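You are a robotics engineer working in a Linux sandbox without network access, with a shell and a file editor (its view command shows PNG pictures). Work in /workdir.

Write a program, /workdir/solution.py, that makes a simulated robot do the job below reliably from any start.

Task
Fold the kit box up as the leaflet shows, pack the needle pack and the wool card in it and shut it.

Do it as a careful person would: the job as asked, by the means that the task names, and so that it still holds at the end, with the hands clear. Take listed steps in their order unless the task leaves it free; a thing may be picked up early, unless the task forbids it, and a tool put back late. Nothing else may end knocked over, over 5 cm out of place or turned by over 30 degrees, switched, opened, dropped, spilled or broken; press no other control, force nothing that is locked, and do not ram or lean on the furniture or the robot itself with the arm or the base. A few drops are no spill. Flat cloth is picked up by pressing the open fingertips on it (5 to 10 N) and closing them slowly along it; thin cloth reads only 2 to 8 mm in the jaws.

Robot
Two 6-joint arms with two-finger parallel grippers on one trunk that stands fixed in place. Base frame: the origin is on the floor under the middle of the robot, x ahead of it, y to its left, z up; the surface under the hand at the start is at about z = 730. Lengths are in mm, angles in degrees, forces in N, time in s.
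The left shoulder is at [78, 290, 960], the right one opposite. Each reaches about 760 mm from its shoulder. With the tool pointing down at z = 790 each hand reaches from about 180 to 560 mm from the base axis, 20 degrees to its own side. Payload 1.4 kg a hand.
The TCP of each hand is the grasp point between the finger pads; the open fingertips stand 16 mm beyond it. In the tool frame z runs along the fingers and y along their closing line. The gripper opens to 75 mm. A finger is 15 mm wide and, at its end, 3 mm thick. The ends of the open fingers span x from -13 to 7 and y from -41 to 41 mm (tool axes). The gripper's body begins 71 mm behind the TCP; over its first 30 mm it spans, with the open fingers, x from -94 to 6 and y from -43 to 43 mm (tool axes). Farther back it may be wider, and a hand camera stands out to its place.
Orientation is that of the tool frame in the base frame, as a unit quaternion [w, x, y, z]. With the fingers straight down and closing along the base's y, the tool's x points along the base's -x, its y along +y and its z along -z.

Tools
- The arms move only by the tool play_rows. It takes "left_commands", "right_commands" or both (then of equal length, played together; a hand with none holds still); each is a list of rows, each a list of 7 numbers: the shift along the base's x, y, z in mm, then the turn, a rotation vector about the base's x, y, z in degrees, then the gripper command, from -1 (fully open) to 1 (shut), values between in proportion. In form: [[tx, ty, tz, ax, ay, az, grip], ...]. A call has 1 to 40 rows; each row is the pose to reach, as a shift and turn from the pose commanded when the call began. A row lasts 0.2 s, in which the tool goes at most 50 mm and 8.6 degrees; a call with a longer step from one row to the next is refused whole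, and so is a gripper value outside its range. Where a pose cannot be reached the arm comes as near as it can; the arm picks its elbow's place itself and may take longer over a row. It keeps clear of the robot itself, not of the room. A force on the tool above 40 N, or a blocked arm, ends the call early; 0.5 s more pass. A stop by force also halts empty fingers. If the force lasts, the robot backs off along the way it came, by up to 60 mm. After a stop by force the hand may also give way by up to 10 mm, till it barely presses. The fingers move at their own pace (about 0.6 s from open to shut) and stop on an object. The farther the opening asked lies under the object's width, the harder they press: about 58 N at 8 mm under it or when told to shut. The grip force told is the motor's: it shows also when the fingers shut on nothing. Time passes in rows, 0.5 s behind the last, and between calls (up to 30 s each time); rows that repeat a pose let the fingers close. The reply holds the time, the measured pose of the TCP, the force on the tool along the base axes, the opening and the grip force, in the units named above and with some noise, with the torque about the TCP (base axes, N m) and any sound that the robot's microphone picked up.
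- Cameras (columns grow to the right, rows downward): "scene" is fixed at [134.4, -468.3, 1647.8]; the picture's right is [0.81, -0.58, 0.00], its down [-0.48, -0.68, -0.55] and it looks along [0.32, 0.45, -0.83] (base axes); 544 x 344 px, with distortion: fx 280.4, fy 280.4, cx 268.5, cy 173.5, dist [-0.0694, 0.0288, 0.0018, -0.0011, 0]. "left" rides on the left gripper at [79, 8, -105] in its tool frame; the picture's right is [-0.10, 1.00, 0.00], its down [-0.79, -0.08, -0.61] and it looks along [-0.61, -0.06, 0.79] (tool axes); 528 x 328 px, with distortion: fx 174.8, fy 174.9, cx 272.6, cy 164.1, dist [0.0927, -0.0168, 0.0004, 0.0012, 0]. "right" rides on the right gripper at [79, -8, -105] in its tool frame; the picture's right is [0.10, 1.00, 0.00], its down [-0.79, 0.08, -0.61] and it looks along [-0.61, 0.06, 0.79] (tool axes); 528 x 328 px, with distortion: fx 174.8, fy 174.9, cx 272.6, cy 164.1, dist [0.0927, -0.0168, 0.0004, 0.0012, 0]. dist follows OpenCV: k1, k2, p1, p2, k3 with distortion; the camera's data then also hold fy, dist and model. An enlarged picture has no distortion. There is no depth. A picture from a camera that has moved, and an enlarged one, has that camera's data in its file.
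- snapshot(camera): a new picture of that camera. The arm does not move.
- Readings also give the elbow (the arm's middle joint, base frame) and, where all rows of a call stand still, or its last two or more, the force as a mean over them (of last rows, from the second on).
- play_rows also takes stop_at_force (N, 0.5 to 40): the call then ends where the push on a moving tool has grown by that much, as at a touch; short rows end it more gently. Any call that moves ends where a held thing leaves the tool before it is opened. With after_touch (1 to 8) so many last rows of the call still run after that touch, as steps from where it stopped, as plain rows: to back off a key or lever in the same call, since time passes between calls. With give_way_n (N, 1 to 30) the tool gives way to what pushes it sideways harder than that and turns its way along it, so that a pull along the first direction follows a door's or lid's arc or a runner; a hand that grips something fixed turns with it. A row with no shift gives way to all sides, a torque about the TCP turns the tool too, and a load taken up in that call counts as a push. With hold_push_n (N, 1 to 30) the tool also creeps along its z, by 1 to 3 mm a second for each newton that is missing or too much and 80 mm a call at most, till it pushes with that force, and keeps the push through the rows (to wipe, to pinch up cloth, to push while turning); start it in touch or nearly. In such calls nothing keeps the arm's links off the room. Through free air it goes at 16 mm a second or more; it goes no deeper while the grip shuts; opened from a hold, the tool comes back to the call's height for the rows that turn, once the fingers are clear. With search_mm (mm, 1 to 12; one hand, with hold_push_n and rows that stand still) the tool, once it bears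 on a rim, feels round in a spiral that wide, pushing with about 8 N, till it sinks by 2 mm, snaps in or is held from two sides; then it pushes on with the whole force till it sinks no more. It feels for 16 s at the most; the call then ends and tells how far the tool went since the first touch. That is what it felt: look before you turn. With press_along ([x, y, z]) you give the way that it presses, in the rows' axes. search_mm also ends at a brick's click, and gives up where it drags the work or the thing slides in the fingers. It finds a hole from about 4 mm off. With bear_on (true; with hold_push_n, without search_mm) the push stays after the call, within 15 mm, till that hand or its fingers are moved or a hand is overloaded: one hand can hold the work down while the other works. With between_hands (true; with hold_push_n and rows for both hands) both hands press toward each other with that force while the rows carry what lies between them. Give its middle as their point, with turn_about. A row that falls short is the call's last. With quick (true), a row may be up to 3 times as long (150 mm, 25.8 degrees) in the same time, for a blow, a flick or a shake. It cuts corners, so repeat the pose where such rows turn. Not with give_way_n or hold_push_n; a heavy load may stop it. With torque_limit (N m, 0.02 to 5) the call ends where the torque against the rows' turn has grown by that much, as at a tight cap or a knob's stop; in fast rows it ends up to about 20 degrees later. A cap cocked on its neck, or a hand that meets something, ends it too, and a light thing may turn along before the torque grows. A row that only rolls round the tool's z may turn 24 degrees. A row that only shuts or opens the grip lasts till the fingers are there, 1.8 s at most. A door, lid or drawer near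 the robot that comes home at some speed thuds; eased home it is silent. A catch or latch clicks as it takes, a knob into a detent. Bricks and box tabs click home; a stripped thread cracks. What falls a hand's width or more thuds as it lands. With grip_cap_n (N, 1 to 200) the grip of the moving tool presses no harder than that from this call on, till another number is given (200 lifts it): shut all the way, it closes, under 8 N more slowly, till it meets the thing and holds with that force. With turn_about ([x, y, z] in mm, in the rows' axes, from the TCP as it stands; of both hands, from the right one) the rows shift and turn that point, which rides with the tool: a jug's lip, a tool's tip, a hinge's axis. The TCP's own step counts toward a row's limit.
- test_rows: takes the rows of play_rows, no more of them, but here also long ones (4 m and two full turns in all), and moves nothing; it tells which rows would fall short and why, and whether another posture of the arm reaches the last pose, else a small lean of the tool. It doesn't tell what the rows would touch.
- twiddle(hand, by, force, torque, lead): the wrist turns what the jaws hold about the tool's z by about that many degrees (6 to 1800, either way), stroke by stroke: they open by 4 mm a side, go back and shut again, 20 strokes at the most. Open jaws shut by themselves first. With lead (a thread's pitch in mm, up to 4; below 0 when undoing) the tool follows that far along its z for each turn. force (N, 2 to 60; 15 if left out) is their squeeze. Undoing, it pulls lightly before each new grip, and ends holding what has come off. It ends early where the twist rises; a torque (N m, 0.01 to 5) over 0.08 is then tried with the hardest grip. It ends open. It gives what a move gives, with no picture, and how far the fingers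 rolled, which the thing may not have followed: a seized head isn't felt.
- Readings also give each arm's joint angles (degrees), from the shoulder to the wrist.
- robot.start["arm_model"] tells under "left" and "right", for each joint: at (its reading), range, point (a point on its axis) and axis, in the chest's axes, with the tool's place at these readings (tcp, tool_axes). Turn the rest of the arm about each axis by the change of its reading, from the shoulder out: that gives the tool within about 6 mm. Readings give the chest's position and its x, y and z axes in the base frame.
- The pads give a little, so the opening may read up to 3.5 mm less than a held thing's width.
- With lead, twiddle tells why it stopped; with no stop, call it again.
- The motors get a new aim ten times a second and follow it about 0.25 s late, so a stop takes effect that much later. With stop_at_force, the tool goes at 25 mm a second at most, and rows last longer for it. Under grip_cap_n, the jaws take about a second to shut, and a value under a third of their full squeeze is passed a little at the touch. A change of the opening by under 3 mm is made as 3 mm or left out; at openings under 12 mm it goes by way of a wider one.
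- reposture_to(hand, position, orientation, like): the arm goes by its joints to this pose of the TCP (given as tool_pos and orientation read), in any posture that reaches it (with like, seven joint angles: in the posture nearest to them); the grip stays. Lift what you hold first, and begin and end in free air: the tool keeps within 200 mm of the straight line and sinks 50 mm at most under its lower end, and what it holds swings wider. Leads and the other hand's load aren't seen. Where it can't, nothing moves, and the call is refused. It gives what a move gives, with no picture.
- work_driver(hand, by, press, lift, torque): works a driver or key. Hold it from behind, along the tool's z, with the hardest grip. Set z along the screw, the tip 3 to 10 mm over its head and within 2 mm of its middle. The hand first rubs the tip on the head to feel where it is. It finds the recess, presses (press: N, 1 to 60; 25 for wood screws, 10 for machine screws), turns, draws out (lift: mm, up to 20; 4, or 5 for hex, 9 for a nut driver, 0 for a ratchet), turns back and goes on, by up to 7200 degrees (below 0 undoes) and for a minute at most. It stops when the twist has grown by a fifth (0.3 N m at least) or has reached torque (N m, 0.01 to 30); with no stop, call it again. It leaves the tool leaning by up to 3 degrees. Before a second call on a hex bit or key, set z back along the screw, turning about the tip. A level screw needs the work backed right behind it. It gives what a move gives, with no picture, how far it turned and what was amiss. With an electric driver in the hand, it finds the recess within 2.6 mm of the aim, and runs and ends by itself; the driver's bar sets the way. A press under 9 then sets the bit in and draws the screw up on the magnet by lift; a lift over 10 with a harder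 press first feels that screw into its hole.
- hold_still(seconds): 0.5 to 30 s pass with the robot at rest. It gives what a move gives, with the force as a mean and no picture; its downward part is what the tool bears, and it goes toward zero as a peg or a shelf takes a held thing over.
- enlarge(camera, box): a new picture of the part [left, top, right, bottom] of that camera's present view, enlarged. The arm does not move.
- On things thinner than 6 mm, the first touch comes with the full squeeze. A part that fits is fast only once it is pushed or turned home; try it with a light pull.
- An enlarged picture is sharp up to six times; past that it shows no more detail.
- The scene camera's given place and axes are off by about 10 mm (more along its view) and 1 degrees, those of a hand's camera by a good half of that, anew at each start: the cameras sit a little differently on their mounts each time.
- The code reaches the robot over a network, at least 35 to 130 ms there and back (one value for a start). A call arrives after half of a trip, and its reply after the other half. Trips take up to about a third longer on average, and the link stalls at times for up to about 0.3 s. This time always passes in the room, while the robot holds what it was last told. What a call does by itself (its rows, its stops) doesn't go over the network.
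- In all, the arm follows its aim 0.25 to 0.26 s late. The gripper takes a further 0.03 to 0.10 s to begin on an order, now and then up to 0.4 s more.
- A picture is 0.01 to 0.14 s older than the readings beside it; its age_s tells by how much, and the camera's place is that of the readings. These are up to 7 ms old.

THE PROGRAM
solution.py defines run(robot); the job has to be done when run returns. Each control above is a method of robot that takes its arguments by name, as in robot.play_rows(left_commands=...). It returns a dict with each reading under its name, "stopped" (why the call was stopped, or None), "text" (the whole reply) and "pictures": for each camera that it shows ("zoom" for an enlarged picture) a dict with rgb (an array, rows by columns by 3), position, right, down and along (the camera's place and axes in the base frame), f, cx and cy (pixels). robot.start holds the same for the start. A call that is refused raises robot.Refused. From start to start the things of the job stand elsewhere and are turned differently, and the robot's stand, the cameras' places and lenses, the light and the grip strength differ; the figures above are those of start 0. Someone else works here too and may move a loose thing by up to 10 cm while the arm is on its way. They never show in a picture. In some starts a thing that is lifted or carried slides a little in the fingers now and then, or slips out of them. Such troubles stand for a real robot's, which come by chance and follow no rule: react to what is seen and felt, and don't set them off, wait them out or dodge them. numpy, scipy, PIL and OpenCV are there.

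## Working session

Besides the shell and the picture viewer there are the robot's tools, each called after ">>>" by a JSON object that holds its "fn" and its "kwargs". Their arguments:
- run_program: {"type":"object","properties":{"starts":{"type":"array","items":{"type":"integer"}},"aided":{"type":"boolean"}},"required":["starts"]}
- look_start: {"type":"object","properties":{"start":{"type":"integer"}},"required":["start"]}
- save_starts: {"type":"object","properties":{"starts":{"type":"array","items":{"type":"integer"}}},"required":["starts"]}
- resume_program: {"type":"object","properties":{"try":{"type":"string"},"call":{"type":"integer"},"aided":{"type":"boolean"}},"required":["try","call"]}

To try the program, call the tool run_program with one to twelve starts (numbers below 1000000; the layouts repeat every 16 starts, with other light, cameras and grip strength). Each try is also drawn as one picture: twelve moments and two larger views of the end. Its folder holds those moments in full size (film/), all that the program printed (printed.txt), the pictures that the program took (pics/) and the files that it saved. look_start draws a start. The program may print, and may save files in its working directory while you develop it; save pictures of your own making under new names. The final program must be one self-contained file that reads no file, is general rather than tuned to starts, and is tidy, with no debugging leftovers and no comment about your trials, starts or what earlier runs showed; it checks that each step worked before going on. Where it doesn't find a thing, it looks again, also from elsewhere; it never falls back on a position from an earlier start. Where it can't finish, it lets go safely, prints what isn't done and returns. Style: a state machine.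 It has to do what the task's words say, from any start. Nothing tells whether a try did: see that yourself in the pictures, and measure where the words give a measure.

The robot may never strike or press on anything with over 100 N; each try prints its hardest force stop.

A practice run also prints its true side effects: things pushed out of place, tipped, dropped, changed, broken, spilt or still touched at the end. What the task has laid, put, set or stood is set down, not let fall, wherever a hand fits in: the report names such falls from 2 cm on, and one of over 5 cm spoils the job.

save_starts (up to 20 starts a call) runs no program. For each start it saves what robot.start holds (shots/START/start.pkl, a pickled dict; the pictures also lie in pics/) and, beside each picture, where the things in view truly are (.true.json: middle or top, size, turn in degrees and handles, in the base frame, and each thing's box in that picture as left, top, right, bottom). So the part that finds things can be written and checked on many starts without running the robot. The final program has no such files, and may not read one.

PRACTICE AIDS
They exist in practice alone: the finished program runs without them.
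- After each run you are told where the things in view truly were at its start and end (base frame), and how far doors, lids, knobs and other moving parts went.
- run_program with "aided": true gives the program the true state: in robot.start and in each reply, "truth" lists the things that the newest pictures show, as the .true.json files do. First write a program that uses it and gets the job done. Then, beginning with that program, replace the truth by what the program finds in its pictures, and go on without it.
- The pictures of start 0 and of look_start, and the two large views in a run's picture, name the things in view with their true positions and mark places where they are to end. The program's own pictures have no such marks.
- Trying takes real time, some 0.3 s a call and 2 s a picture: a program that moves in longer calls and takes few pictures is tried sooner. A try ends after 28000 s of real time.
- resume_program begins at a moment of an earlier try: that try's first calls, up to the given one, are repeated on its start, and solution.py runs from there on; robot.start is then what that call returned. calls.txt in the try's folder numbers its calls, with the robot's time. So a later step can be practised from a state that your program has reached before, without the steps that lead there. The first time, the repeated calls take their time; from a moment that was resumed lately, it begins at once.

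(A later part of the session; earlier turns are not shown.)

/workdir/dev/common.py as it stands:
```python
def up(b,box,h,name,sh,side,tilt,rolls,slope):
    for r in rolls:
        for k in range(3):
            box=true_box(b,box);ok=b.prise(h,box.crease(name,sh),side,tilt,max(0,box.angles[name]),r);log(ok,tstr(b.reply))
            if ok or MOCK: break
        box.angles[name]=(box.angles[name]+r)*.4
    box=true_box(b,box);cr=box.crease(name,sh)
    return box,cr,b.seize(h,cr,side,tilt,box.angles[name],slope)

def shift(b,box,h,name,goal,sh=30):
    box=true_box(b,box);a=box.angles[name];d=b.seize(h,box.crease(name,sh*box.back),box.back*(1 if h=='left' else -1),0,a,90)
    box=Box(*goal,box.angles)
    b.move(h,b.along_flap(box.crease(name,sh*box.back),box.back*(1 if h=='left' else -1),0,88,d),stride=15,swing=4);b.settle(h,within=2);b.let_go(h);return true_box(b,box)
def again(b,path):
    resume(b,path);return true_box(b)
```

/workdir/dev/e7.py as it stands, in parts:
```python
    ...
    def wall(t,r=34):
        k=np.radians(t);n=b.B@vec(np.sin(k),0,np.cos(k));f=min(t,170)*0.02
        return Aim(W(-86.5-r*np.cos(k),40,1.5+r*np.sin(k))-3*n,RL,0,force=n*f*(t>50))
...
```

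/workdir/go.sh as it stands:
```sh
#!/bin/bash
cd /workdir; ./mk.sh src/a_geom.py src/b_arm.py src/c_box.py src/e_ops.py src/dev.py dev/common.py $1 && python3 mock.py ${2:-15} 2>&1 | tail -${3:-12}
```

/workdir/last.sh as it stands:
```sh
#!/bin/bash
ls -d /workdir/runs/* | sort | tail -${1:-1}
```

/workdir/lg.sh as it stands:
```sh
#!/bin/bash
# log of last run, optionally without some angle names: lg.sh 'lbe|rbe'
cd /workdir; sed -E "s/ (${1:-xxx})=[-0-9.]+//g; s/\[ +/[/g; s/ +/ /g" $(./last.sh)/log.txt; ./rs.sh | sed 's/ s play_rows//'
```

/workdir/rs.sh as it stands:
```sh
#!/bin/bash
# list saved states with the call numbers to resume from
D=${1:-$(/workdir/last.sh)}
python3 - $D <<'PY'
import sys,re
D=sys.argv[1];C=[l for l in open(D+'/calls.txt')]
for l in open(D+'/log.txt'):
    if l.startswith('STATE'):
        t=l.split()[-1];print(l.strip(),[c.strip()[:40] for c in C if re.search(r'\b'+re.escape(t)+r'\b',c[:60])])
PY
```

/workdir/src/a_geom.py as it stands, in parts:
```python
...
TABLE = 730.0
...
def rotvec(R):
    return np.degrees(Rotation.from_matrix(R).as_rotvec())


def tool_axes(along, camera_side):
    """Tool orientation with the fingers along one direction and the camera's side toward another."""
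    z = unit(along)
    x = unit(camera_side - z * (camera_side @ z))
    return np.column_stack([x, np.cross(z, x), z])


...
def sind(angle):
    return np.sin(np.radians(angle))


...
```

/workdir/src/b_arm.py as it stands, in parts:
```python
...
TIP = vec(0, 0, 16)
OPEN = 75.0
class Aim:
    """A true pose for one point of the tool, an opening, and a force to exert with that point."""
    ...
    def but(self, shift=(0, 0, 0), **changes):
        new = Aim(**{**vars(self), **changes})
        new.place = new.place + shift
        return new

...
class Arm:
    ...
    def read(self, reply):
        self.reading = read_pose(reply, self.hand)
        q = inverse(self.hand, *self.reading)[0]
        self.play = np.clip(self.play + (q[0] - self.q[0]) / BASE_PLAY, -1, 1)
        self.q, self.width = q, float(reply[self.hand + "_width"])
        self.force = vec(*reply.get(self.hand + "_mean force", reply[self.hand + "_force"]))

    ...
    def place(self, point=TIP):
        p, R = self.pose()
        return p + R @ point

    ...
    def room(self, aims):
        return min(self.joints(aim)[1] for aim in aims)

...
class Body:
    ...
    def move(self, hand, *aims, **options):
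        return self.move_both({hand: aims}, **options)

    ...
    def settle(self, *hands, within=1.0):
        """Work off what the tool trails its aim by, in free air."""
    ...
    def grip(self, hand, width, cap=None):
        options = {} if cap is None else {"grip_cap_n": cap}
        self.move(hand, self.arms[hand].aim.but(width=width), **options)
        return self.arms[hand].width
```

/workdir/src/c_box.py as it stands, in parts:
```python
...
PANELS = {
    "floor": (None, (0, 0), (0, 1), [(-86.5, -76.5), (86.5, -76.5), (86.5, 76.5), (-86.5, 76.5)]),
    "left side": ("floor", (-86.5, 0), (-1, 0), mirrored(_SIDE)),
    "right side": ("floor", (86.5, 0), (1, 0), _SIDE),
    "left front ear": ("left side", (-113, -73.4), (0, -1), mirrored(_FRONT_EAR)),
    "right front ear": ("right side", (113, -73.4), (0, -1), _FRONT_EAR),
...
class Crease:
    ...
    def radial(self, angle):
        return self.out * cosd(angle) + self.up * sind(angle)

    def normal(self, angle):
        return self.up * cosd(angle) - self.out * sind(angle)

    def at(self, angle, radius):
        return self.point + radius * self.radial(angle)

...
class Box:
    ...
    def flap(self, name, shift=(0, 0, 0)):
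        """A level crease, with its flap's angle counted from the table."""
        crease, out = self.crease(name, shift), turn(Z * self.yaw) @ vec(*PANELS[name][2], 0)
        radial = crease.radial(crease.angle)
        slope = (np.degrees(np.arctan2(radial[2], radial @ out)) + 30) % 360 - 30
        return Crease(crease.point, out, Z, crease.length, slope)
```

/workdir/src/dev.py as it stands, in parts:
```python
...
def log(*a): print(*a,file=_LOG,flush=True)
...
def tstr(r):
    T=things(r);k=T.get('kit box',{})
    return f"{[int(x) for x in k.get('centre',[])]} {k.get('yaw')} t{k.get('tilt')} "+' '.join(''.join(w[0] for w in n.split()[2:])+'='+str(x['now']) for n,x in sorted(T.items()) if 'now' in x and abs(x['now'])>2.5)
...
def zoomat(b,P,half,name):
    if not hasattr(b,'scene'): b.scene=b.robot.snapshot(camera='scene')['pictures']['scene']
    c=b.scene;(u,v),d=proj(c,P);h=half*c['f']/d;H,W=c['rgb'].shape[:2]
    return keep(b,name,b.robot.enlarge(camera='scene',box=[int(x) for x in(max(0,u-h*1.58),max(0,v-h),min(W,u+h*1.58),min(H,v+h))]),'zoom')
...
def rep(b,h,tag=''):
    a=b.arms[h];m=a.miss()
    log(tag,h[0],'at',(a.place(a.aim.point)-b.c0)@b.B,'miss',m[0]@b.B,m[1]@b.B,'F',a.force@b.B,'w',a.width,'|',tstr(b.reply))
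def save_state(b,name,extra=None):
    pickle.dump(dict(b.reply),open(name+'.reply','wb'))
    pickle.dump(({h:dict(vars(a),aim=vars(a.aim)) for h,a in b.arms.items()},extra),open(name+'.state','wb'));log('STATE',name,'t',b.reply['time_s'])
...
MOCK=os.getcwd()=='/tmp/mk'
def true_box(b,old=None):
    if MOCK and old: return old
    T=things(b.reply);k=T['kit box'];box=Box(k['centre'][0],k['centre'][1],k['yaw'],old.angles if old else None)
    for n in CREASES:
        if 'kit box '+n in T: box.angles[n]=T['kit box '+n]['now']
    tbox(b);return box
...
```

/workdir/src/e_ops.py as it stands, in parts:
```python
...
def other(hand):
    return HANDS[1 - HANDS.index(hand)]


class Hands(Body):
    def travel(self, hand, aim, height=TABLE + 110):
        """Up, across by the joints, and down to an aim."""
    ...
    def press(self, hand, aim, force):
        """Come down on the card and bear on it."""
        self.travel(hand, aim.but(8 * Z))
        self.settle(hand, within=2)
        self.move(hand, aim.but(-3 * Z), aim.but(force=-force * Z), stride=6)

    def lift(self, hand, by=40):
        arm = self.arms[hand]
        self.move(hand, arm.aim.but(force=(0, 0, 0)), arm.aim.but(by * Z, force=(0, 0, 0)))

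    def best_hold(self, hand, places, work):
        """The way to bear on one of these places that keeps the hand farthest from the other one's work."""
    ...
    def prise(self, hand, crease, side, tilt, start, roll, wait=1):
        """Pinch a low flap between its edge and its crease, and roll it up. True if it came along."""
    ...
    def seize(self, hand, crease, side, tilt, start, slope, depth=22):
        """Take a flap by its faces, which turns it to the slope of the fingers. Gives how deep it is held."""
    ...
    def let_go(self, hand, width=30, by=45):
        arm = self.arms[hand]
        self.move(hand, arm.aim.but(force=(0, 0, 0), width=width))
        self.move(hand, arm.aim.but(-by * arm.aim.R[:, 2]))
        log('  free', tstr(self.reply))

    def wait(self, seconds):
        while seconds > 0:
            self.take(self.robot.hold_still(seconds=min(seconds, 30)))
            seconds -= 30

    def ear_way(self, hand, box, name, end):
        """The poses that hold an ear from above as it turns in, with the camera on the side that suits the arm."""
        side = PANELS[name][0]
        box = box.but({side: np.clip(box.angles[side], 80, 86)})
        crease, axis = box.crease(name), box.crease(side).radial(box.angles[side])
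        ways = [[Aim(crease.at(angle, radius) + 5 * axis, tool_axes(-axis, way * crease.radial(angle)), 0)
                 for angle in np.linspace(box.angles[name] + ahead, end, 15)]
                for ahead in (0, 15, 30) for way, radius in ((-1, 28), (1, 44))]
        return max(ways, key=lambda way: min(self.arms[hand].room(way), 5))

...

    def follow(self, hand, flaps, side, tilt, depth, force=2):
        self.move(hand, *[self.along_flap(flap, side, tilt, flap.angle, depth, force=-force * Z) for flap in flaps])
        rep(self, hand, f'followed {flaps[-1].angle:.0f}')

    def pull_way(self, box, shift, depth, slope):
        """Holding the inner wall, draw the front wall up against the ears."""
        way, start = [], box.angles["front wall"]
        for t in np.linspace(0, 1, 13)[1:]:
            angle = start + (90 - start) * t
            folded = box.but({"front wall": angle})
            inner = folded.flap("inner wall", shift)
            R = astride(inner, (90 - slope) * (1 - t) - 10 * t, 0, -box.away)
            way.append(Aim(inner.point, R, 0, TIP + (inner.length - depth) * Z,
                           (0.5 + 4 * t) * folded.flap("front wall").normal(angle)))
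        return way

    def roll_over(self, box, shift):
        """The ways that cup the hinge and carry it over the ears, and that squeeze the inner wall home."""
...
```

>>> {"fn": "resume_program", "kwargs": {"try": "030_start15", "call": 114, "aided": true}}

```text
start 15: the program ran to its end; ended at 286 s after 34 calls; force stops 0; side effects: none; picture: runs/037_start15/film.png
truly, at the start (base frame, mm): kit box middle [443.0, 50.0, 731.0], turned -23.0 degrees; needle pack middle [490.0, -221.0, 740.0], turned -45.0 degrees; kit box inside top [443.0, 52.0, 733.0], turned -23.0 degrees; wool card middle [515.0, 435.0, 739.0], turned -1.0 degrees; kit box left back ear middle [379.0, 187.0, 731.0], turned to 0.0 degrees (shut 90.0, open 0.0); kit box left lid wing middle [427.0, 276.0, 731.0], turned to 0.0 degrees (shut 90.0, open 0.0); kit box back wall middle [482.0, 144.0, 731.0], turned to -0.0 degrees (shut 90.0, open 0.0); kit box left side middle [339.0, 93.0, 731.0], turned to -0.0 degrees (shut 90.0, open 0.0); kit box lid middle [520.0, 234.0, 731.0], turned to 0.0 degrees (shut 90.0, open 0.0); kit box left front ear middle [300.0, -1.0, 731.0], turned to -0.0 degrees (shut 90.0, open 0.0); kit box inner wall middle [381.0, -97.0, 731.0], turned to -0.0 degrees (shut 90.0, open 0.0); kit box wall top middle [392.0, -71.0, 731.0], turned to -0.0 degrees (shut 90.0, open 0.0); kit box front wall middle [403.0, -44.0, 731.0], turned to -0.0 degrees (shut 90.0, open 0.0); kit box lid flap middle [556.0, 319.0, 731.0], turned to 0.0 degrees (shut 90.0, open 0.0); kit box right back ear middle [585.0, 100.0, 731.0], turned to 0.0 degrees (shut 90.0, open 0.0); kit box right lid wing middle [615.0, 197.0, 731.0], turned to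 0.0 degrees (shut 90.0, open 0.0)
truly, at the end (base frame, mm): kit box middle [384.0, 11.0, 732.0], turned 0.0 degrees; needle pack middle [489.0, -231.0, 740.0], turned -39.0 degrees; kit box inside top [384.0, 13.0, 733.0], turned 0.0 degrees; wool card middle [515.0, 435.0, 739.0], turned -1.0 degrees; kit box left side middle [300.0, 11.0, 757.0], turned to 94.6 degrees (shut 90.0, open 0.0); kit box inner wall middle [384.0, -148.0, 732.0], turned to 0.3 degrees (shut 90.0, open 0.0); kit box wall top middle [384.0, -120.0, 732.0], turned to -0.3 degrees (shut 90.0, open 0.0); kit box front wall middle [384.0, -91.0, 732.0], turned to -0.0 degrees (shut 90.0, open 0.0); kit box left back ear middle [282.0, 107.0, 758.0], turned to -38.5 degrees (shut 90.0, open 0.0); kit box right front ear middle [487.0, -85.0, 759.0], turned to -39.5 degrees (shut 90.0, open 0.0); kit box left front ear middle [281.0, -85.0, 758.0], turned to -38.3 degrees (shut 90.0, open 0.0); kit box back wall middle [384.0, 113.0, 732.0], turned to 0.1 degrees (shut 90.0, open 0.0); kit box right side middle [468.0, 11.0, 757.0], turned to 95.0 degrees (shut 90.0, open 0.0); kit box left lid wing middle [283.0, 214.0, 732.0], turned to 0.1 degrees (shut 90.0, open 0.0); kit box lid middle [384.0, 210.0, 732.0], turned to -0.1 degrees (shut 90.0, open 0.0); kit box right back ear middle [487.0, 106.0, 758.0], turned to -39.7 degrees (shut 90.0, open 0.0)
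truly, parts that move: kit box left back ear turns from 90 (shut) to 0 (open) degrees: 0 at the start, -76.7 to 0 on the way, -38.5 at the end; kit box left lid wing turns from 90 (shut) to 0 (open) degrees: 0 at the start, 0 to 0.1 on the way, 0.1 at the end; kit box back wall turns from 90 (shut) to 0 (open) degrees: -0 at the start, -0.1 to 0.1 on the way, 0.1 at the end; kit box left side turns from 90 (shut) to 0 (open) degrees: -0 at the start, -0 to 162.3 on the way, 94.6 at the end; kit box lid turns from 90 (shut) to 0 (open) degrees: 0 at the start, -0.1 to 0.1 on the way, -0.1 at the end; kit box left front ear turns from 90 (shut) to 0 (open) degrees: -0 at the start, -76.4 to -0 on the way, -38.3 at the end; kit box inner wall turns from 90 (shut) to 0 (open) degrees: -0 at the start, -0 to 0.3 on the way, 0.3 at the end; kit box wall top turns from 90 (shut) to 0 (open) degrees: -0 at the start, -0.3 to -0 on the way, -0.3 at the end
```

```bash
cd /workdir; ./lg.sh 'rlw'
```

```text
[np.float64(14.79785322214542), np.float64(45.39739254520539)]
hold right 34 [0. -150. 3.] [0. 0.5 -0.9]
sweep l at [74.9 26.8 39.1] miss [6. -1.8 2.1] [-0.7 -1.1 -0.1] F [2. -1.7 0.7] w 0.0 | [385, 11, 731] 0.0 t0 ls=80.2 rs=107.0
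sweep l at [55.1 27.4 29.9] miss [11.3 -2.4 6.2] [-1.1 -2.2 -0.2] F [5.4 -1.5 2. ] w 0.0 | [385, 11, 731] 0.0 t0 ls=80.2 rs=135.6
sweep l at [52. 26.7 27.4] miss [4.8 -1.7 1. ] [-0.3 -1.2 -0.5] F [5.6 -1.6 5.4] w 0.0 | [384, 11, 731] 0.0 t0 ls=80.2 rbe=-3.6 rfe=-3.6 rs=138.1
press 12 l at [48. 26.7 21.2] miss [5.4 -1.7 2.8] [-0.2 -1.1 -0.2] F [3.7 -1. 12.1] w 0.0 | [384, 11, 731] 0.0 t0 ls=80.2 rbe=-19.7 rfe=-19.4 rs=145.2
press 18 l at [44.3 25.7 16.2] miss [9. -0.7 7.8] [-0.1 -1.5 -0.1] F [4.6 -1.4 17.2] w 0.0 | [384, 11, 731] 0.0 t0 ls=80.2 rbe=-37.3 rfe=-36.9 rs=151.1
press 24 l at [38.2 26.2 6.7] miss [15.2 -1.2 17.3] [-0.6 -2.7 0.1] F [5.6 -1.3 21.5] w 0.0 | [384, 11, 731] 0.0 t0 ls=80.2 rbe=-77.7 rfe=-77.4 rs=162.5
free [384, 11, 732] 0.0 t0 ls=80.2 rbe=-39.7 rfe=-39.5 rs=95.0
sweep l at [-78.8 24.7 41.5] miss [-3.2 0.3 -0.2] [0.2 0.6 -0.1] F [-1.8 1.4 0.6] w 0.0 | [384, 11, 732] 0.0 t0 ls=99.3 rbe=-39.7 rfe=-39.5 rs=95.0
sweep l at [-59.4 24.4 34.1] miss [-7.4 0.6 2.3] [-0. 1.1 -0.1] F [-2.8 1.8 1. ] w 0.0 | [384, 11, 732] 0.0 t0 ls=126.7 rbe=-39.7 rfe=-39.5 rs=95.0
sweep l at [-52.6 24.4 28.6] miss [-4.3 0.6 -0.2] [-0.3 0.8 -0. ] F [-4.8 0.6 3.9] w 0.0 | [384, 11, 731] 0.0 t0 lbe=-3.0 lfe=-3.0 ls=137.6 rbe=-39.7 rfe=-39.5 rs=95.0
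press 12 l at [-51.4 23.5 22.6] miss [-1.9 1.5 1.4] [0.4 -0.4 -0.1] F [-2.1 -0.2 11.8] w 0.0 | [384, 11, 731] 0.0 t0 lbe=-17.8 lfe=-17.6 ls=144.5 rbe=-39.7 rfe=-39.5 rs=95.0
press 18 l at [-49.5 23.4 18.5] miss [-3.9 1.6 5.5] [0.4 -0.3 -0.1] F [-2.6 -0.6 17.8] w 0.0 | [384, 11, 731] 0.0 t0 lbe=-34.5 lfe=-34.1 ls=150.3 rbe=-39.7 rfe=-39.5 rs=95.0
press 24 l at [-46.2 22.9 9.8] miss [-7.2 2.1 14.1] [0.4 0.3 -0.1] F [-2.4 -1. 21. ] w 0.0 | [384, 11, 731] 0.0 t0 lbe=-76.7 lfe=-76.4 ls=162.3 rbe=-39.7 rfe=-39.5 rs=95.0
free [384, 11, 732] 0.0 t0 lbe=-38.5 lfe=-38.3 ls=94.6 rbe=-39.7 rfe=-39.5 rs=95.0
STATE sides t 286.1
STATE sides t 286.1 ['146 286.1', '147 286.1 s snapshot']
```

```bash
cd /workdir; python3 - <<'E'
s=open('src/e_ops.py').read()
a=s.index('    def ear_way(');b=s.index('    def follow(')
s=s[:a]+'''    def ear_way(self, hand, box, name, end=146):
        """The poses that take an ear from above and turn it in, with the camera on the side that suits the arm."""
        side, start = PANELS[name][0], box.angles[name]
        box = box.but({side: np.clip(box.angles[side], 80, 87)})
        crease, axis = box.crease(name), box.crease(side).radial(box.angles[side])
        ways = []
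        for ahead in range(0, 61, 10):
            for facing, radius in ((-1, 31), (1, 45)):
                way = [Aim(crease.at(angle, radius) + 6 * axis, tool_axes(-axis, facing * crease.radial(angle)), 0)
                       for angle in np.linspace(start + ahead, end, 16)]
                aside = max(0, crease.length * sind(ahead) - 22)
                ways.append([way[0].but(-aside * crease.normal(start + ahead), width=min(40 + ahead, OPEN))] + way)
        return max(ways, key=lambda way: min(self.arms[hand].room(way), 4))

    def fold_ear(self, hand, way, wait):
        self.travel(hand, way[0].but(-28 * way[0].R[:, 2]), TABLE + 75)
        self.settle(hand, within=2)
        self.move(hand, way[0], stride=14)
        self.move(hand, way[1].but(width=12))
        self.grip(hand, 0, cap=30)
        rep(self, hand, 'ear closed')
        self.move(hand, *way[1:], swing=8)
        self.wait(wait)
        rep(self, hand, 'ear in')
        turned = [np.linalg.norm(rotvec(aim.R @ way[-1].R.T)) for aim in way]
        self.move(hand, *[aim for aim, angle in zip(way[::-1], turned[::-1]) if angle < 63], swing=8)
        self.let_go(hand, 20, 35)

'''+s[b:]
s=s.replace('''            way.append(Aim(inner.point, R, 0, TIP + (inner.length - depth) * Z,
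                           (0.5 + 4 * t) * folded.flap("front wall").normal(angle)))''','''            wall = folded.flap("front wall")
            way.append(Aim(inner.point, R, 0, TIP + (inner.length - depth) * Z,
                           (0.5 + 4.3 * t) * wall.normal(angle) - 3.5 * (1 - t) * wall.radial(angle)))''')
open('src/e_ops.py','w').write(s)
E
cat > dev/e21.py <<'E'
def run(robot):
    b=Hands(robot);box=again(b,'037_start15/sides')
    for h,end,v in(('left','back',-140),('right','front',190)):
        box=true_box(b,box);names=[f'{s} {end} ear' for s in('left','right')]
        ways=[b.ear_way(h,box,n) for n in names];log([(b.arms[h].room(w),w[0].width) for w in ways])
        b.travel(h,ways[0][0].but(50*Z),TABLE+80)
        b.press(other(h),b.best_hold(other(h),[box.place(0,v,3)],ways[0]+ways[1]),10)
        for n in names:
            box=true_box(b,box);b.fold_ear(h,b.ear_way(h,box,n),5)
        b.lift(other(h),80)
    save_state(b,'ears')
    h='right';o='left';sh=-20*box.away;side=-box.away
    for r in(33,36):
        box=true_box(b,box);f=box.flap('inner wall',sh);ok=b.prise(h,f,side,0,max(f.angle,0),r);log(ok,tstr(b.reply))
        if MOCK: box.angles['inner wall']=20
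    box=true_box(b,box);f=box.flap('inner wall',sh);s=f.angle+30;way=b.pull_way(box,sh,20,s)
    b.press(o,b.best_hold(o,[box.place(x,45,3) for x in(-15,0,15)],way),15)
    d=b.seize(h,f,side,0,f.angle,s,20);way=b.pull_way(box,sh,d,s)
    for i in(0,4,8): b.move(h,*way[i:i+4],stride=12);rep(b,h,'pull')
    b.wait(4);b.move(h,*[w.but(force=w.force*k) for w,k in zip(way[10:5:-1],(.7,.5,.3,.1,0))]);rep(b,h,'eased')
    b.let_go(h,36);b.press(o,b.best_hold(o,[box.place(0,170,3)],way),15);save_state(b,'pulled')
    if MOCK: box=box.but({'front wall':50,'inner wall':20})
    box=true_box(b,box);carry,squeeze=b.roll_over(box,sh)
    b.travel(h,carry[0].but(-15*box.back));b.settle(h,within=2)
    b.move(h,*carry,stride=10);rep(b,h,'carry')
    for i in range(5):
        b.move(h,squeeze[i],stride=5,swing=4,grip_cap_n=20);rep(b,h,f'squeeze{i}')
    b.grip(h,0);rep(b,h,'shut');b.grip(h,0,cap=200);rep(b,h,'hard');save_state(b,'squeezed')
    zoomat(b,box.place(0,-60,30),100,'z0')
E
./go.sh dev/e21.py 037_start15/sides 8; grep float /tmp/mk/log.txt
```

```text
call 82 line 750 right low
mock ok 139 calls
[(np.float64(4.720716579100255), 75.0), (np.float64(15.258229812153019), 40)]
[(np.float64(15.259436380223704), 75.0), (np.float64(16.013660979953826), 40)]
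```

>>> {"fn": "resume_program", "kwargs": {"try": "037_start15", "call": 146, "aided": true}}

```text
start 15: the program ran to its end; ended at 517 s after 123 calls; force stops 0; side effects: kit box inner is still touched; kit box lid is still touched; picture: runs/038_start15/film.png
truly, at the start (base frame, mm): kit box middle [443.0, 50.0, 731.0], turned -23.0 degrees; needle pack middle [490.0, -221.0, 740.0], turned -45.0 degrees; kit box inside top [443.0, 52.0, 733.0], turned -23.0 degrees; wool card middle [515.0, 435.0, 739.0], turned -1.0 degrees; kit box left back ear middle [379.0, 187.0, 731.0], turned to 0.0 degrees (shut 90.0, open 0.0); kit box left lid wing middle [427.0, 276.0, 731.0], turned to 0.0 degrees (shut 90.0, open 0.0); kit box back wall middle [482.0, 144.0, 731.0], turned to -0.0 degrees (shut 90.0, open 0.0); kit box left side middle [339.0, 93.0, 731.0], turned to -0.0 degrees (shut 90.0, open 0.0); kit box lid middle [520.0, 234.0, 731.0], turned to 0.0 degrees (shut 90.0, open 0.0); kit box left front ear middle [300.0, -1.0, 731.0], turned to -0.0 degrees (shut 90.0, open 0.0); kit box inner wall middle [381.0, -97.0, 731.0], turned to -0.0 degrees (shut 90.0, open 0.0); kit box wall top middle [392.0, -71.0, 731.0], turned to -0.0 degrees (shut 90.0, open 0.0); kit box front wall middle [403.0, -44.0, 731.0], turned to -0.0 degrees (shut 90.0, open 0.0); kit box lid flap middle [556.0, 319.0, 731.0], turned to 0.0 degrees (shut 90.0, open 0.0); kit box right back ear middle [585.0, 100.0, 731.0], turned to 0.0 degrees (shut 90.0, open 0.0); kit box right lid wing middle [615.0, 197.0, 731.0], turned to 0.0 degrees (shut 90.0, open 0.0)
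truly, at the end (base frame, mm): kit box middle [363.0, 49.0, 731.0], turned 2.0 degrees; needle pack middle [489.0, -231.0, 740.0], turned -39.0 degrees; kit box inside top [363.0, 51.0, 733.0], turned 2.0 degrees; wool card middle [515.0, 435.0, 739.0], turned -1.0 degrees; kit box wall top middle [365.0, -24.0, 785.0], turned to 46.1 degrees (shut 90.0, open 0.0); kit box inner wall middle [365.0, 3.0, 790.0], turned to 36.2 degrees (shut 90.0, open 0.0); kit box lid middle [358.0, 248.0, 731.0], turned to 0.0 degrees (shut 90.0, open 0.0); kit box front wall middle [365.0, -27.0, 757.0], turned to 90.9 degrees (shut 90.0, open 0.0); kit box back wall middle [360.0, 151.0, 731.0], turned to -0.0 degrees (shut 90.0, open 0.0); kit box left front ear middle [306.0, -22.0, 759.0], turned to 97.8 degrees (shut 90.0, open 0.0); kit box right front ear middle [424.0, -17.0, 758.0], turned to 101.2 degrees (shut 90.0, open 0.0); kit box right back ear middle [420.0, 127.0, 758.0], turned to 83.6 degrees (shut 90.0, open 0.0); kit box right lid wing middle [459.0, 254.0, 732.0], turned to 0.8 degrees (shut 90.0, open 0.0); kit box left back ear middle [300.0, 126.0, 759.0], turned to 79.6 degrees (shut 90.0, open 0.0); kit box left side middle [275.0, 46.0, 757.0], turned to 85.2 degrees (shut 90.0, open 0.0); kit box left lid wing middle [256.0, 248.0, 732.0], turned to 0.6 degrees (shut 90.0, open 0.0)
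truly, parts that move: kit box left back ear turns from 90 (shut) to 0 (open) degrees: 0 at the start, -76.7 to 145.4 on the way, 79.6 at the end; kit box left lid wing turns from 90 (shut) to 0 (open) degrees: 0 at the start, 0 to 0.6 on the way, 0.6 at the end; kit box back wall turns from 90 (shut) to 0 (open) degrees: -0 at the start, -2.4 to 1.3 on the way, -0 at the end; kit box left side turns from 90 (shut) to 0 (open) degrees: -0 at the start, -0 to 162.3 on the way, 85.2 at the end; kit box lid turns from 90 (shut) to 0 (open) degrees: 0 at the start, -0.5 to 2 on the way, 0 at the end; kit box left front ear turns from 90 (shut) to 0 (open) degrees: -0 at the start, -76.4 to 145.4 on the way, 97.8 at the end; kit box inner wall turns from 90 (shut) to 0 (open) degrees: -0 at the start, -0 to 51.6 on the way, 36.2 at the end; kit box wall top turns from 90 (shut) to 0 (open) degrees: -0 at the start, -2.1 to 46.1 on the way, 46.1 at the end
```

```bash
cd /workdir; ./lg.sh 'rlw' | awk '/STATE ears/{f=1} {if(f){gsub(/ (lbe|rbe)=[-0-9.]+/,"")} print}'
```

```text
[(np.float64(4.720716579100255), 75.0), (np.float64(15.258229812153019), 40)]
hold right 51 [0. -140. 3.] [0. 0.5 -0.9]
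ear closed l at [-81.9 108.2 33.3] miss [-0.2 -4.4 0.9] [-0.6 -0.5 0.1] F [-1.4 0.6 0.3] w 2.3 | [383, 11, 732] 0.0 t0 lbe=11.5 lfe=-38.3 ls=87.5 rbe=-39.6 rfe=-39.5 rs=94.9
ear in l at [-69. 44.7 34.4] miss [-1.8 3. 0.4] [0.6 0.2 -0.2] F [1. -2. 0.8] w 2.3 | [383, 11, 732] 0.0 t0 lbe=145.4 lfe=-38.2 ls=86.8 rbe=-39.6 rfe=-39.5 rs=94.9
 free [383, 11, 732] 0.0 t0 lbe=83.5 lfe=-38.2 ls=86.9 rbe=-39.6 rfe=-39.5 rs=94.9
ear closed l at [115.7 109. 29.6] miss [1.1 -0.9 2.9] [0. 0. 0.2] F [-0.3 0.7 0.3] w 2.3 | [381, 11, 733] 1.0 t1 lbe=83.4 lfe=-38.2 ls=86.9 rbe=-40.4 rfe=-39.5 rs=87.0
ear in l at [60.6 36.3 33.5] miss [2.5 -0.2 1.8] [-0.1 -0.6 0.4] F [-1.9 0.8 -1.7] w 2.3 | [381, 11, 735] 1.0 t0 fw=-4.1 lbe=83.4 lfe=-38.2 ls=86.9 rbe=144.8 rfe=-39.4 rs=85.0
 free [381, 11, 732] 1.0 t0 lbe=83.4 lfe=-38.2 ls=86.9 rbe=83.8 rfe=-39.4 rs=84.9
[(np.float64(5.22293819306266), 75.0), (np.float64(14.87558125225928), 40)]
hold left 69 [0. 190. 3.] [0.1 -0.5 -0.9]
ear closed r at [-82.3 -107.3 34.4] miss [0.4 3.6 -0.2] [0.9 -0.3 -0.1] F [-0.6 -0.3 0.3] w 2.0 | [381, 11, 732] 1.0 t0 lbe=83.4 lfe=12.2 ls=87.3 rbe=83.8
ear in r at [-67.5 -42.4 35.8] miss [-3.4 -5.3 -0.9] [-0.9 0.8 0.6] F [0.9 2. 1.2] w 2.3 | [381, 11, 732] 1.0 t1 lbe=83.4 lfe=145.4 ls=86.0 rbe=83.8
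 free [380, 11, 732] 1.0 t0 lbe=83.4 lfe=83.6 ls=86.4 rbe=83.8
ear closed r at [112.9 -107.4 25.8] miss [5. -0.7 5.6] [-0. -0.5 -0.4] F [-0.4 -0. 0.5] w 2.3 | [379, 11, 732] 0.0 t0 lbe=83.4 rbe=83.8 rfe=-40.3 rs=85.1
ear in r at [61. -38.7 33.5] miss [3.3 2.6 2.6] [0.7 -0.5 -0.5] F [-1.3 -1.1 -1.1] w 2.3 | [377, 11, 734] 0.0 t0 lbe=83.4 lfe=83.6 rbe=83.7 rfe=144.7 rs=83.9
 free [377, 11, 732] 0.0 t0 lbe=83.4 lfe=83.6 rfe=83.0 rs=84.3
STATE ears t 429.0
rolled from 48.8 r at [-22.4 -134.5 -0.3] miss [2.4 0.7 3.4] [0.2 -0.7 0.7] F [-0.4 -0.8 25.9] w 45.2 | [377, 9, 732] 0.0 t0 iw=35.0 lfe=83.6 rfe=90.1
True [378, 15, 731] 1.0 t0 iw=14.5 lfe=83.6 rfe=84.6
rolled from 46.5 r at [-20. -132.2 -0.9] miss [-0. -1.3 3.6] [-0.4 -0.1 0.1] F [-1.2 -1.2 26.6] w 44.6 | [378, 15, 732] 1.0 t0 iw=51.6 lfe=83.6 rfe=104.0
True [379, 25, 732] 3.0 t0 iw=25.0 lfe=83.6 rfe=84.6
hold left 28 [-15. 45. 3.] [0.2 -0.5 -0.9]
closed r at [-20. -155.4 24.3] miss [-0. -10. -14.1] [-3.7 0.1 0. ] F [0.4 -0.6 1.5] w 2.3 | [378, 25, 731] 3.0 t0 iw=45.0 lfe=83.6 ls=86.3 rfe=84.5 rs=91.8 wt=4.5
seized 20 r at [-20.4 -151.3 27.9] miss [0.4 1.3 -3.7] [-0.2 0. 0.3] F [0.9 -3.7 1.8] w 2.3 | [378, 25, 731] 3.0 t0 iw=46.4 lfe=83.6 ls=86.3 rfe=84.5 rs=91.8 wt=7.7
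pull r at [-20.8 -126.7 29.7] miss [0.8 0.7 0.7] [-0.3 0.3 0.3] F [-1.3 -3.5 -2.2] w 2.3 | [378, 26, 731] 2.0 t0 fw=23.7 iw=38.3 lfe=83.6 ls=86.3 rfe=85.0 rs=90.4 wt=7.9
pull r at [-20.8 -102. 54.8] miss [0.8 -2.8 -3.1] [-0.9 0.4 0.3] F [-1.5 -4.4 -0.7] w 2.3 | [378, 26, 731] 2.0 t0 fw=59.3 iw=23.2 lfe=85.4 ls=85.9 rfe=87.3 rs=89.1
pull r at [-20.8 -70.6 62.7] miss [0.8 -5.2 -3.2] [-1.5 0.7 0.2] F [-0.2 -6.1 0.3] w 2.3 | [378, 26, 731] 2.0 t0 fw=90.5 iw=10.8 lfe=90.2 ls=85.9 rfe=90.1 rs=89.1
eased r at [-20.4 -111. 49.4] miss [0.4 -0.2 -1.9] [-0.2 0.9 0.1] F [0.3 0.6 0.5] w 2.3 | [377, 27, 731] 2.0 t0 fw=49.4 iw=29.5 lfe=84.9 ls=85.9 rfe=86.4 rs=89.1
 free [377, 27, 731] 2.0 t0 fw=49.4 iw=25.8 lfe=84.9 ls=85.9 rfe=86.4 rs=89.1
hold left 69 [0. 170. 3.] [0.1 -0.3 -1. ]
STATE pulled t 504.0
carry r at [-24.6 -86.3 36.2] miss [4.6 4.9 0.9] [0.1 -1.2 0.5] F [-1.2 -7.7 3.4] w 41.9 | [363, 47, 733] 2.0 t1 fw=90.8 iw=33.3 lfe=96.7 ls=85.8 rfe=97.5 wt=9.9
squeeze0 r at [-24.1 -71. 49.2] miss [4.1 3.9 -1.3] [-0. -1.5 0.2] F [-1.1 -7.6 5.2] w 37.6 | [363, 49, 731] 2.0 t0 fw=90.8 iw=33.3 lfe=96.7 ls=85.7 rfe=97.7 wt=9.6
squeeze1 r at [-23.7 -67.8 52.3] miss [3.7 0.2 -9.2] [-1.9 -1.9 -0. ] F [-1.5 -9.4 10.6] w 31.4 | [363, 49, 731] 2.0 t0 fw=91.2 iw=40.2 lfe=103.5 ls=85.5 rfe=106.6 wt=15.5
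squeeze2 r at [-23.9 -64.2 55.7] miss [3.9 -5.6 -16.9] [-3. -1.4 0. ] F [-2.7 -9.4 10.8] w 23.4 | [363, 49, 731] 2.0 t0 fw=91.2 iw=41.3 lfe=103.6 ls=85.3 rfe=107.4 wt=22.7
squeeze3 r at [-23.6 -58.5 55.9] miss [3.7 -14.2 -20.4] [-4. -0.9 0.2] F [-2.5 -7.4 10.3] w 17.2 | [363, 49, 731] 2.0 t0 fw=91.2 iw=41.3 lfe=102.6 ls=85.3 rfe=106.9 wt=44.1
squeeze4 r at [-23.5 -54.7 56.1] miss [3.5 -20.5 -22.1] [-5. -0.9 -0.2] F [-2.6 -5.9 10.4] w 8.9 | [363, 49, 731] 2.0 t0 fw=91.1 iw=41.0 lfe=100.0 ls=85.2 rfe=104.0 wt=46.0
shut r at [-23. -51.1 57. ] miss [3. -24.1 -23. ] [-5.3 -0.7 -0. ] F [-2.5 -5.4 10.7] w 0.0 | [363, 49, 731] 2.0 t0 fw=90.9 iw=36.2 lfe=97.8 ls=85.2 rfe=101.2 wt=46.1
hard r at [-22.9 -51. 57. ] miss [2.9 -24.1 -23. ] [-5.3 -0.7 -0.1] F [-2.3 -6. 10.2] w 0.0 | [363, 49, 731] 2.0 t0 fw=90.9 iw=36.2 lfe=97.8 ls=85.2 rfe=101.2 wt=46.1
STATE squeezed t 517.3
STATE ears t 429.0 ['212 429.0']
STATE pulled t 504.0 ['258 504.0']
STATE squeezed t 517.3 ['267 517.3']
```

```bash
cd /workdir && ls && wc -l src/* dev/common.py dev/e21.py mock.py && cat go.sh lg.sh && cat src/c_box.py
```

```text
__pycache__
cal.pkl
cal2.pkl
dev
geo.py
go.sh
last.sh
lg.sh
log.txt
mk.sh
mock.py
mont.py
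pics
rs.sh
runs
shots
solution.py
src
start0
t.py
t2.py
t3.py
t4.py
t5.py
t6.py
t7.py
v
  135 src/a_geom.py
  178 src/b_arm.py
  105 src/c_box.py
   64 src/dev.py
  239 src/e_ops.py
   15 dev/common.py
   29 dev/e21.py
   36 mock.py
  801 total
#!/bin/bash
cd /workdir; ./mk.sh src/a_geom.py src/b_arm.py src/c_box.py src/e_ops.py src/dev.py dev/common.py $1 && python3 mock.py ${2:-15} 2>&1 | tail -${3:-12}
#!/bin/bash
# log of last run, optionally without some angle names: lg.sh 'lbe|rbe'
cd /workdir; sed -E "s/ (${1:-xxx})=[-0-9.]+//g; s/\[ +/[/g; s/ +/ /g" $(./last.sh)/log.txt; ./rs.sh | sed 's/ s play_rows//'


# ---------------------------------------------------------------- the box

CARD = 3.0


def mirrored(outline):
    return [(-u, v) for u, v in outline[::-1]]


_SIDE = [(86.5, -73.4), (137.5, -73.4), (137.5, 73.4), (86.5, 73.4)]
_FRONT_EAR = [(89.8, -132.3), (126, -132.3), (135.7, -113), (135.7, -73.4), (89.8, -73.4)]
_BACK_EAR = [(90, 73.4), (136, 73.4), (136, 111.3), (125.7, 131), (90, 131)]
_WING = [(82, 133.5), (83.3, 133.5), (91.3, 135.4), (99.5, 141), (107.6, 150.4), (116.6, 163.8), (125.3, 180.3),
         (125.6, 246.6), (82, 263.4)]
_INNER = [(30, -182), (32, -184.9), (63.5, -184.9), (65, -182), (80.5, -182), (83.8, -134.5)]

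# name: parent, a point on the crease, the way out from the crease, outline; all on the flat blank,
# with u across it and v toward the lid
PANELS = {
    "floor": (None, (0, 0), (0, 1), [(-86.5, -76.5), (86.5, -76.5), (86.5, 76.5), (-86.5, 76.5)]),
    "left side": ("floor", (-86.5, 0), (-1, 0), mirrored(_SIDE)),
    "right side": ("floor", (86.5, 0), (1, 0), _SIDE),
    "left front ear": ("left side", (-113, -73.4), (0, -1), mirrored(_FRONT_EAR)),
    "right front ear": ("right side", (113, -73.4), (0, -1), _FRONT_EAR),
    "left back ear": ("left side", (-113, 73.4), (0, 1), mirrored(_BACK_EAR)),
    "right back ear": ("right side", (113, 73.4), (0, 1), _BACK_EAR),
    "front wall": ("floor", (0, -76.5), (0, -1), [(-88.2, -127.5), (88.2, -127.5), (88.2, -76.5), (-88.2, -76.5)]),
    "wall top": ("front wall", (0, -127.5), (0, -1),
                 [(-84.2, -134.5), (84.2, -134.5), (84.2, -127.5), (-84.2, -127.5)]),
    "inner wall": ("wall top", (0, -134.5), (0, -1), _INNER + mirrored(_INNER)),
    "back wall": ("floor", (0, 76.5), (0, 1), [(-86.5, 76.5), (86.5, 76.5), (86.5, 127.5), (-86.5, 127.5)]),
    "lid": ("back wall", (0, 127.5), (0, 1), [(-83.3, 127.5), (83.3, 127.5), (83.3, 270.5), (-83.3, 270.5)]),
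    "left lid wing": ("lid", (-82, 213), (-1, 0), mirrored(_WING)),
    "right lid wing": ("lid", (82, 213), (1, 0), _WING),
    "lid flap": ("lid", (0, 270.5), (0, 1), [(-77.4, 270.5), (77.4, 270.5), (66, 312.5), (-66, 312.5)]),
}
CREASES = list(PANELS)[1:]


class Crease:
    """A crease in space: a point on it, the way its flap would lie unfolded, and its parent's inner normal."""

    def __init__(self, point, out, up, length, angle):
        self.point, self.out, self.up, self.length, self.angle = point, out, up, length, angle

    def radial(self, angle):
        return self.out * cosd(angle) + self.up * sind(angle)

    def normal(self, angle):
        return self.up * cosd(angle) - self.out * sind(angle)

    def at(self, angle, radius):
        return self.point + radius * self.radial(angle)

    def angle_of(self, place):
        return np.degrees(np.arctan2((place - self.point) @ self.up, (place - self.point) @ self.out)) % 360


class Box:
    """Where the blank lies and how far each crease is folded."""

    def __init__(self, x, y, yaw, angles=None):
        self.x, self.y, self.yaw = x, y, yaw
        self.angles = dict(angles or {name: 0.0 for name in CREASES})

    def but(self, angles):
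        return Box(self.x, self.y, self.yaw, {**self.angles, **angles})

    @property
    def back(self):
        return heading(self.yaw + 90)

    @property
    def away(self):
        return heading(self.yaw) * np.sign(cosd(self.yaw))

    def place(self, away, back, up=0.0):
        return vec(self.x, self.y, TABLE + up) + away * self.away + back * self.back

    def frames(self):
        """For each panel the turn and shift that take flat blank points (u, v, 0) into the base frame."""
        frames = {}
        for name, (parent, point, (du, dv), _) in PANELS.items():
            if parent is None:
                frames[name] = turn(Z * self.yaw), vec(self.x, self.y, TABLE + CARD / 2)
                continue
            R, t = frames[parent]
            fold, pivot = turn(vec(dv, -du, 0) * self.angles[name]), vec(*point, 0)
            frames[name] = R @ fold, t + R @ (pivot - fold @ pivot)
        return frames

    def crease(self, name, shift=(0, 0, 0)):
        parent, point, out, outline = PANELS[name]
        R, t = self.frames()[parent]
        length = 47.5 if name == "inner wall" else max((vec(*corner) - point) @ out for corner in outline)
        return Crease(t + R @ vec(*point, 0) + shift, R @ vec(*out, 0), R[:, 2], length, self.angles[name])

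    def flap(self, name, shift=(0, 0, 0)):
        """A level crease, with its flap's angle counted from the table."""
        crease, out = self.crease(name, shift), turn(Z * self.yaw) @ vec(*PANELS[name][2], 0)
        radial = crease.radial(crease.angle)
        slope = (np.degrees(np.arctan2(radial[2], radial @ out)) + 30) % 360 - 30
        return Crease(crease.point, out, Z, crease.length, slope)
```

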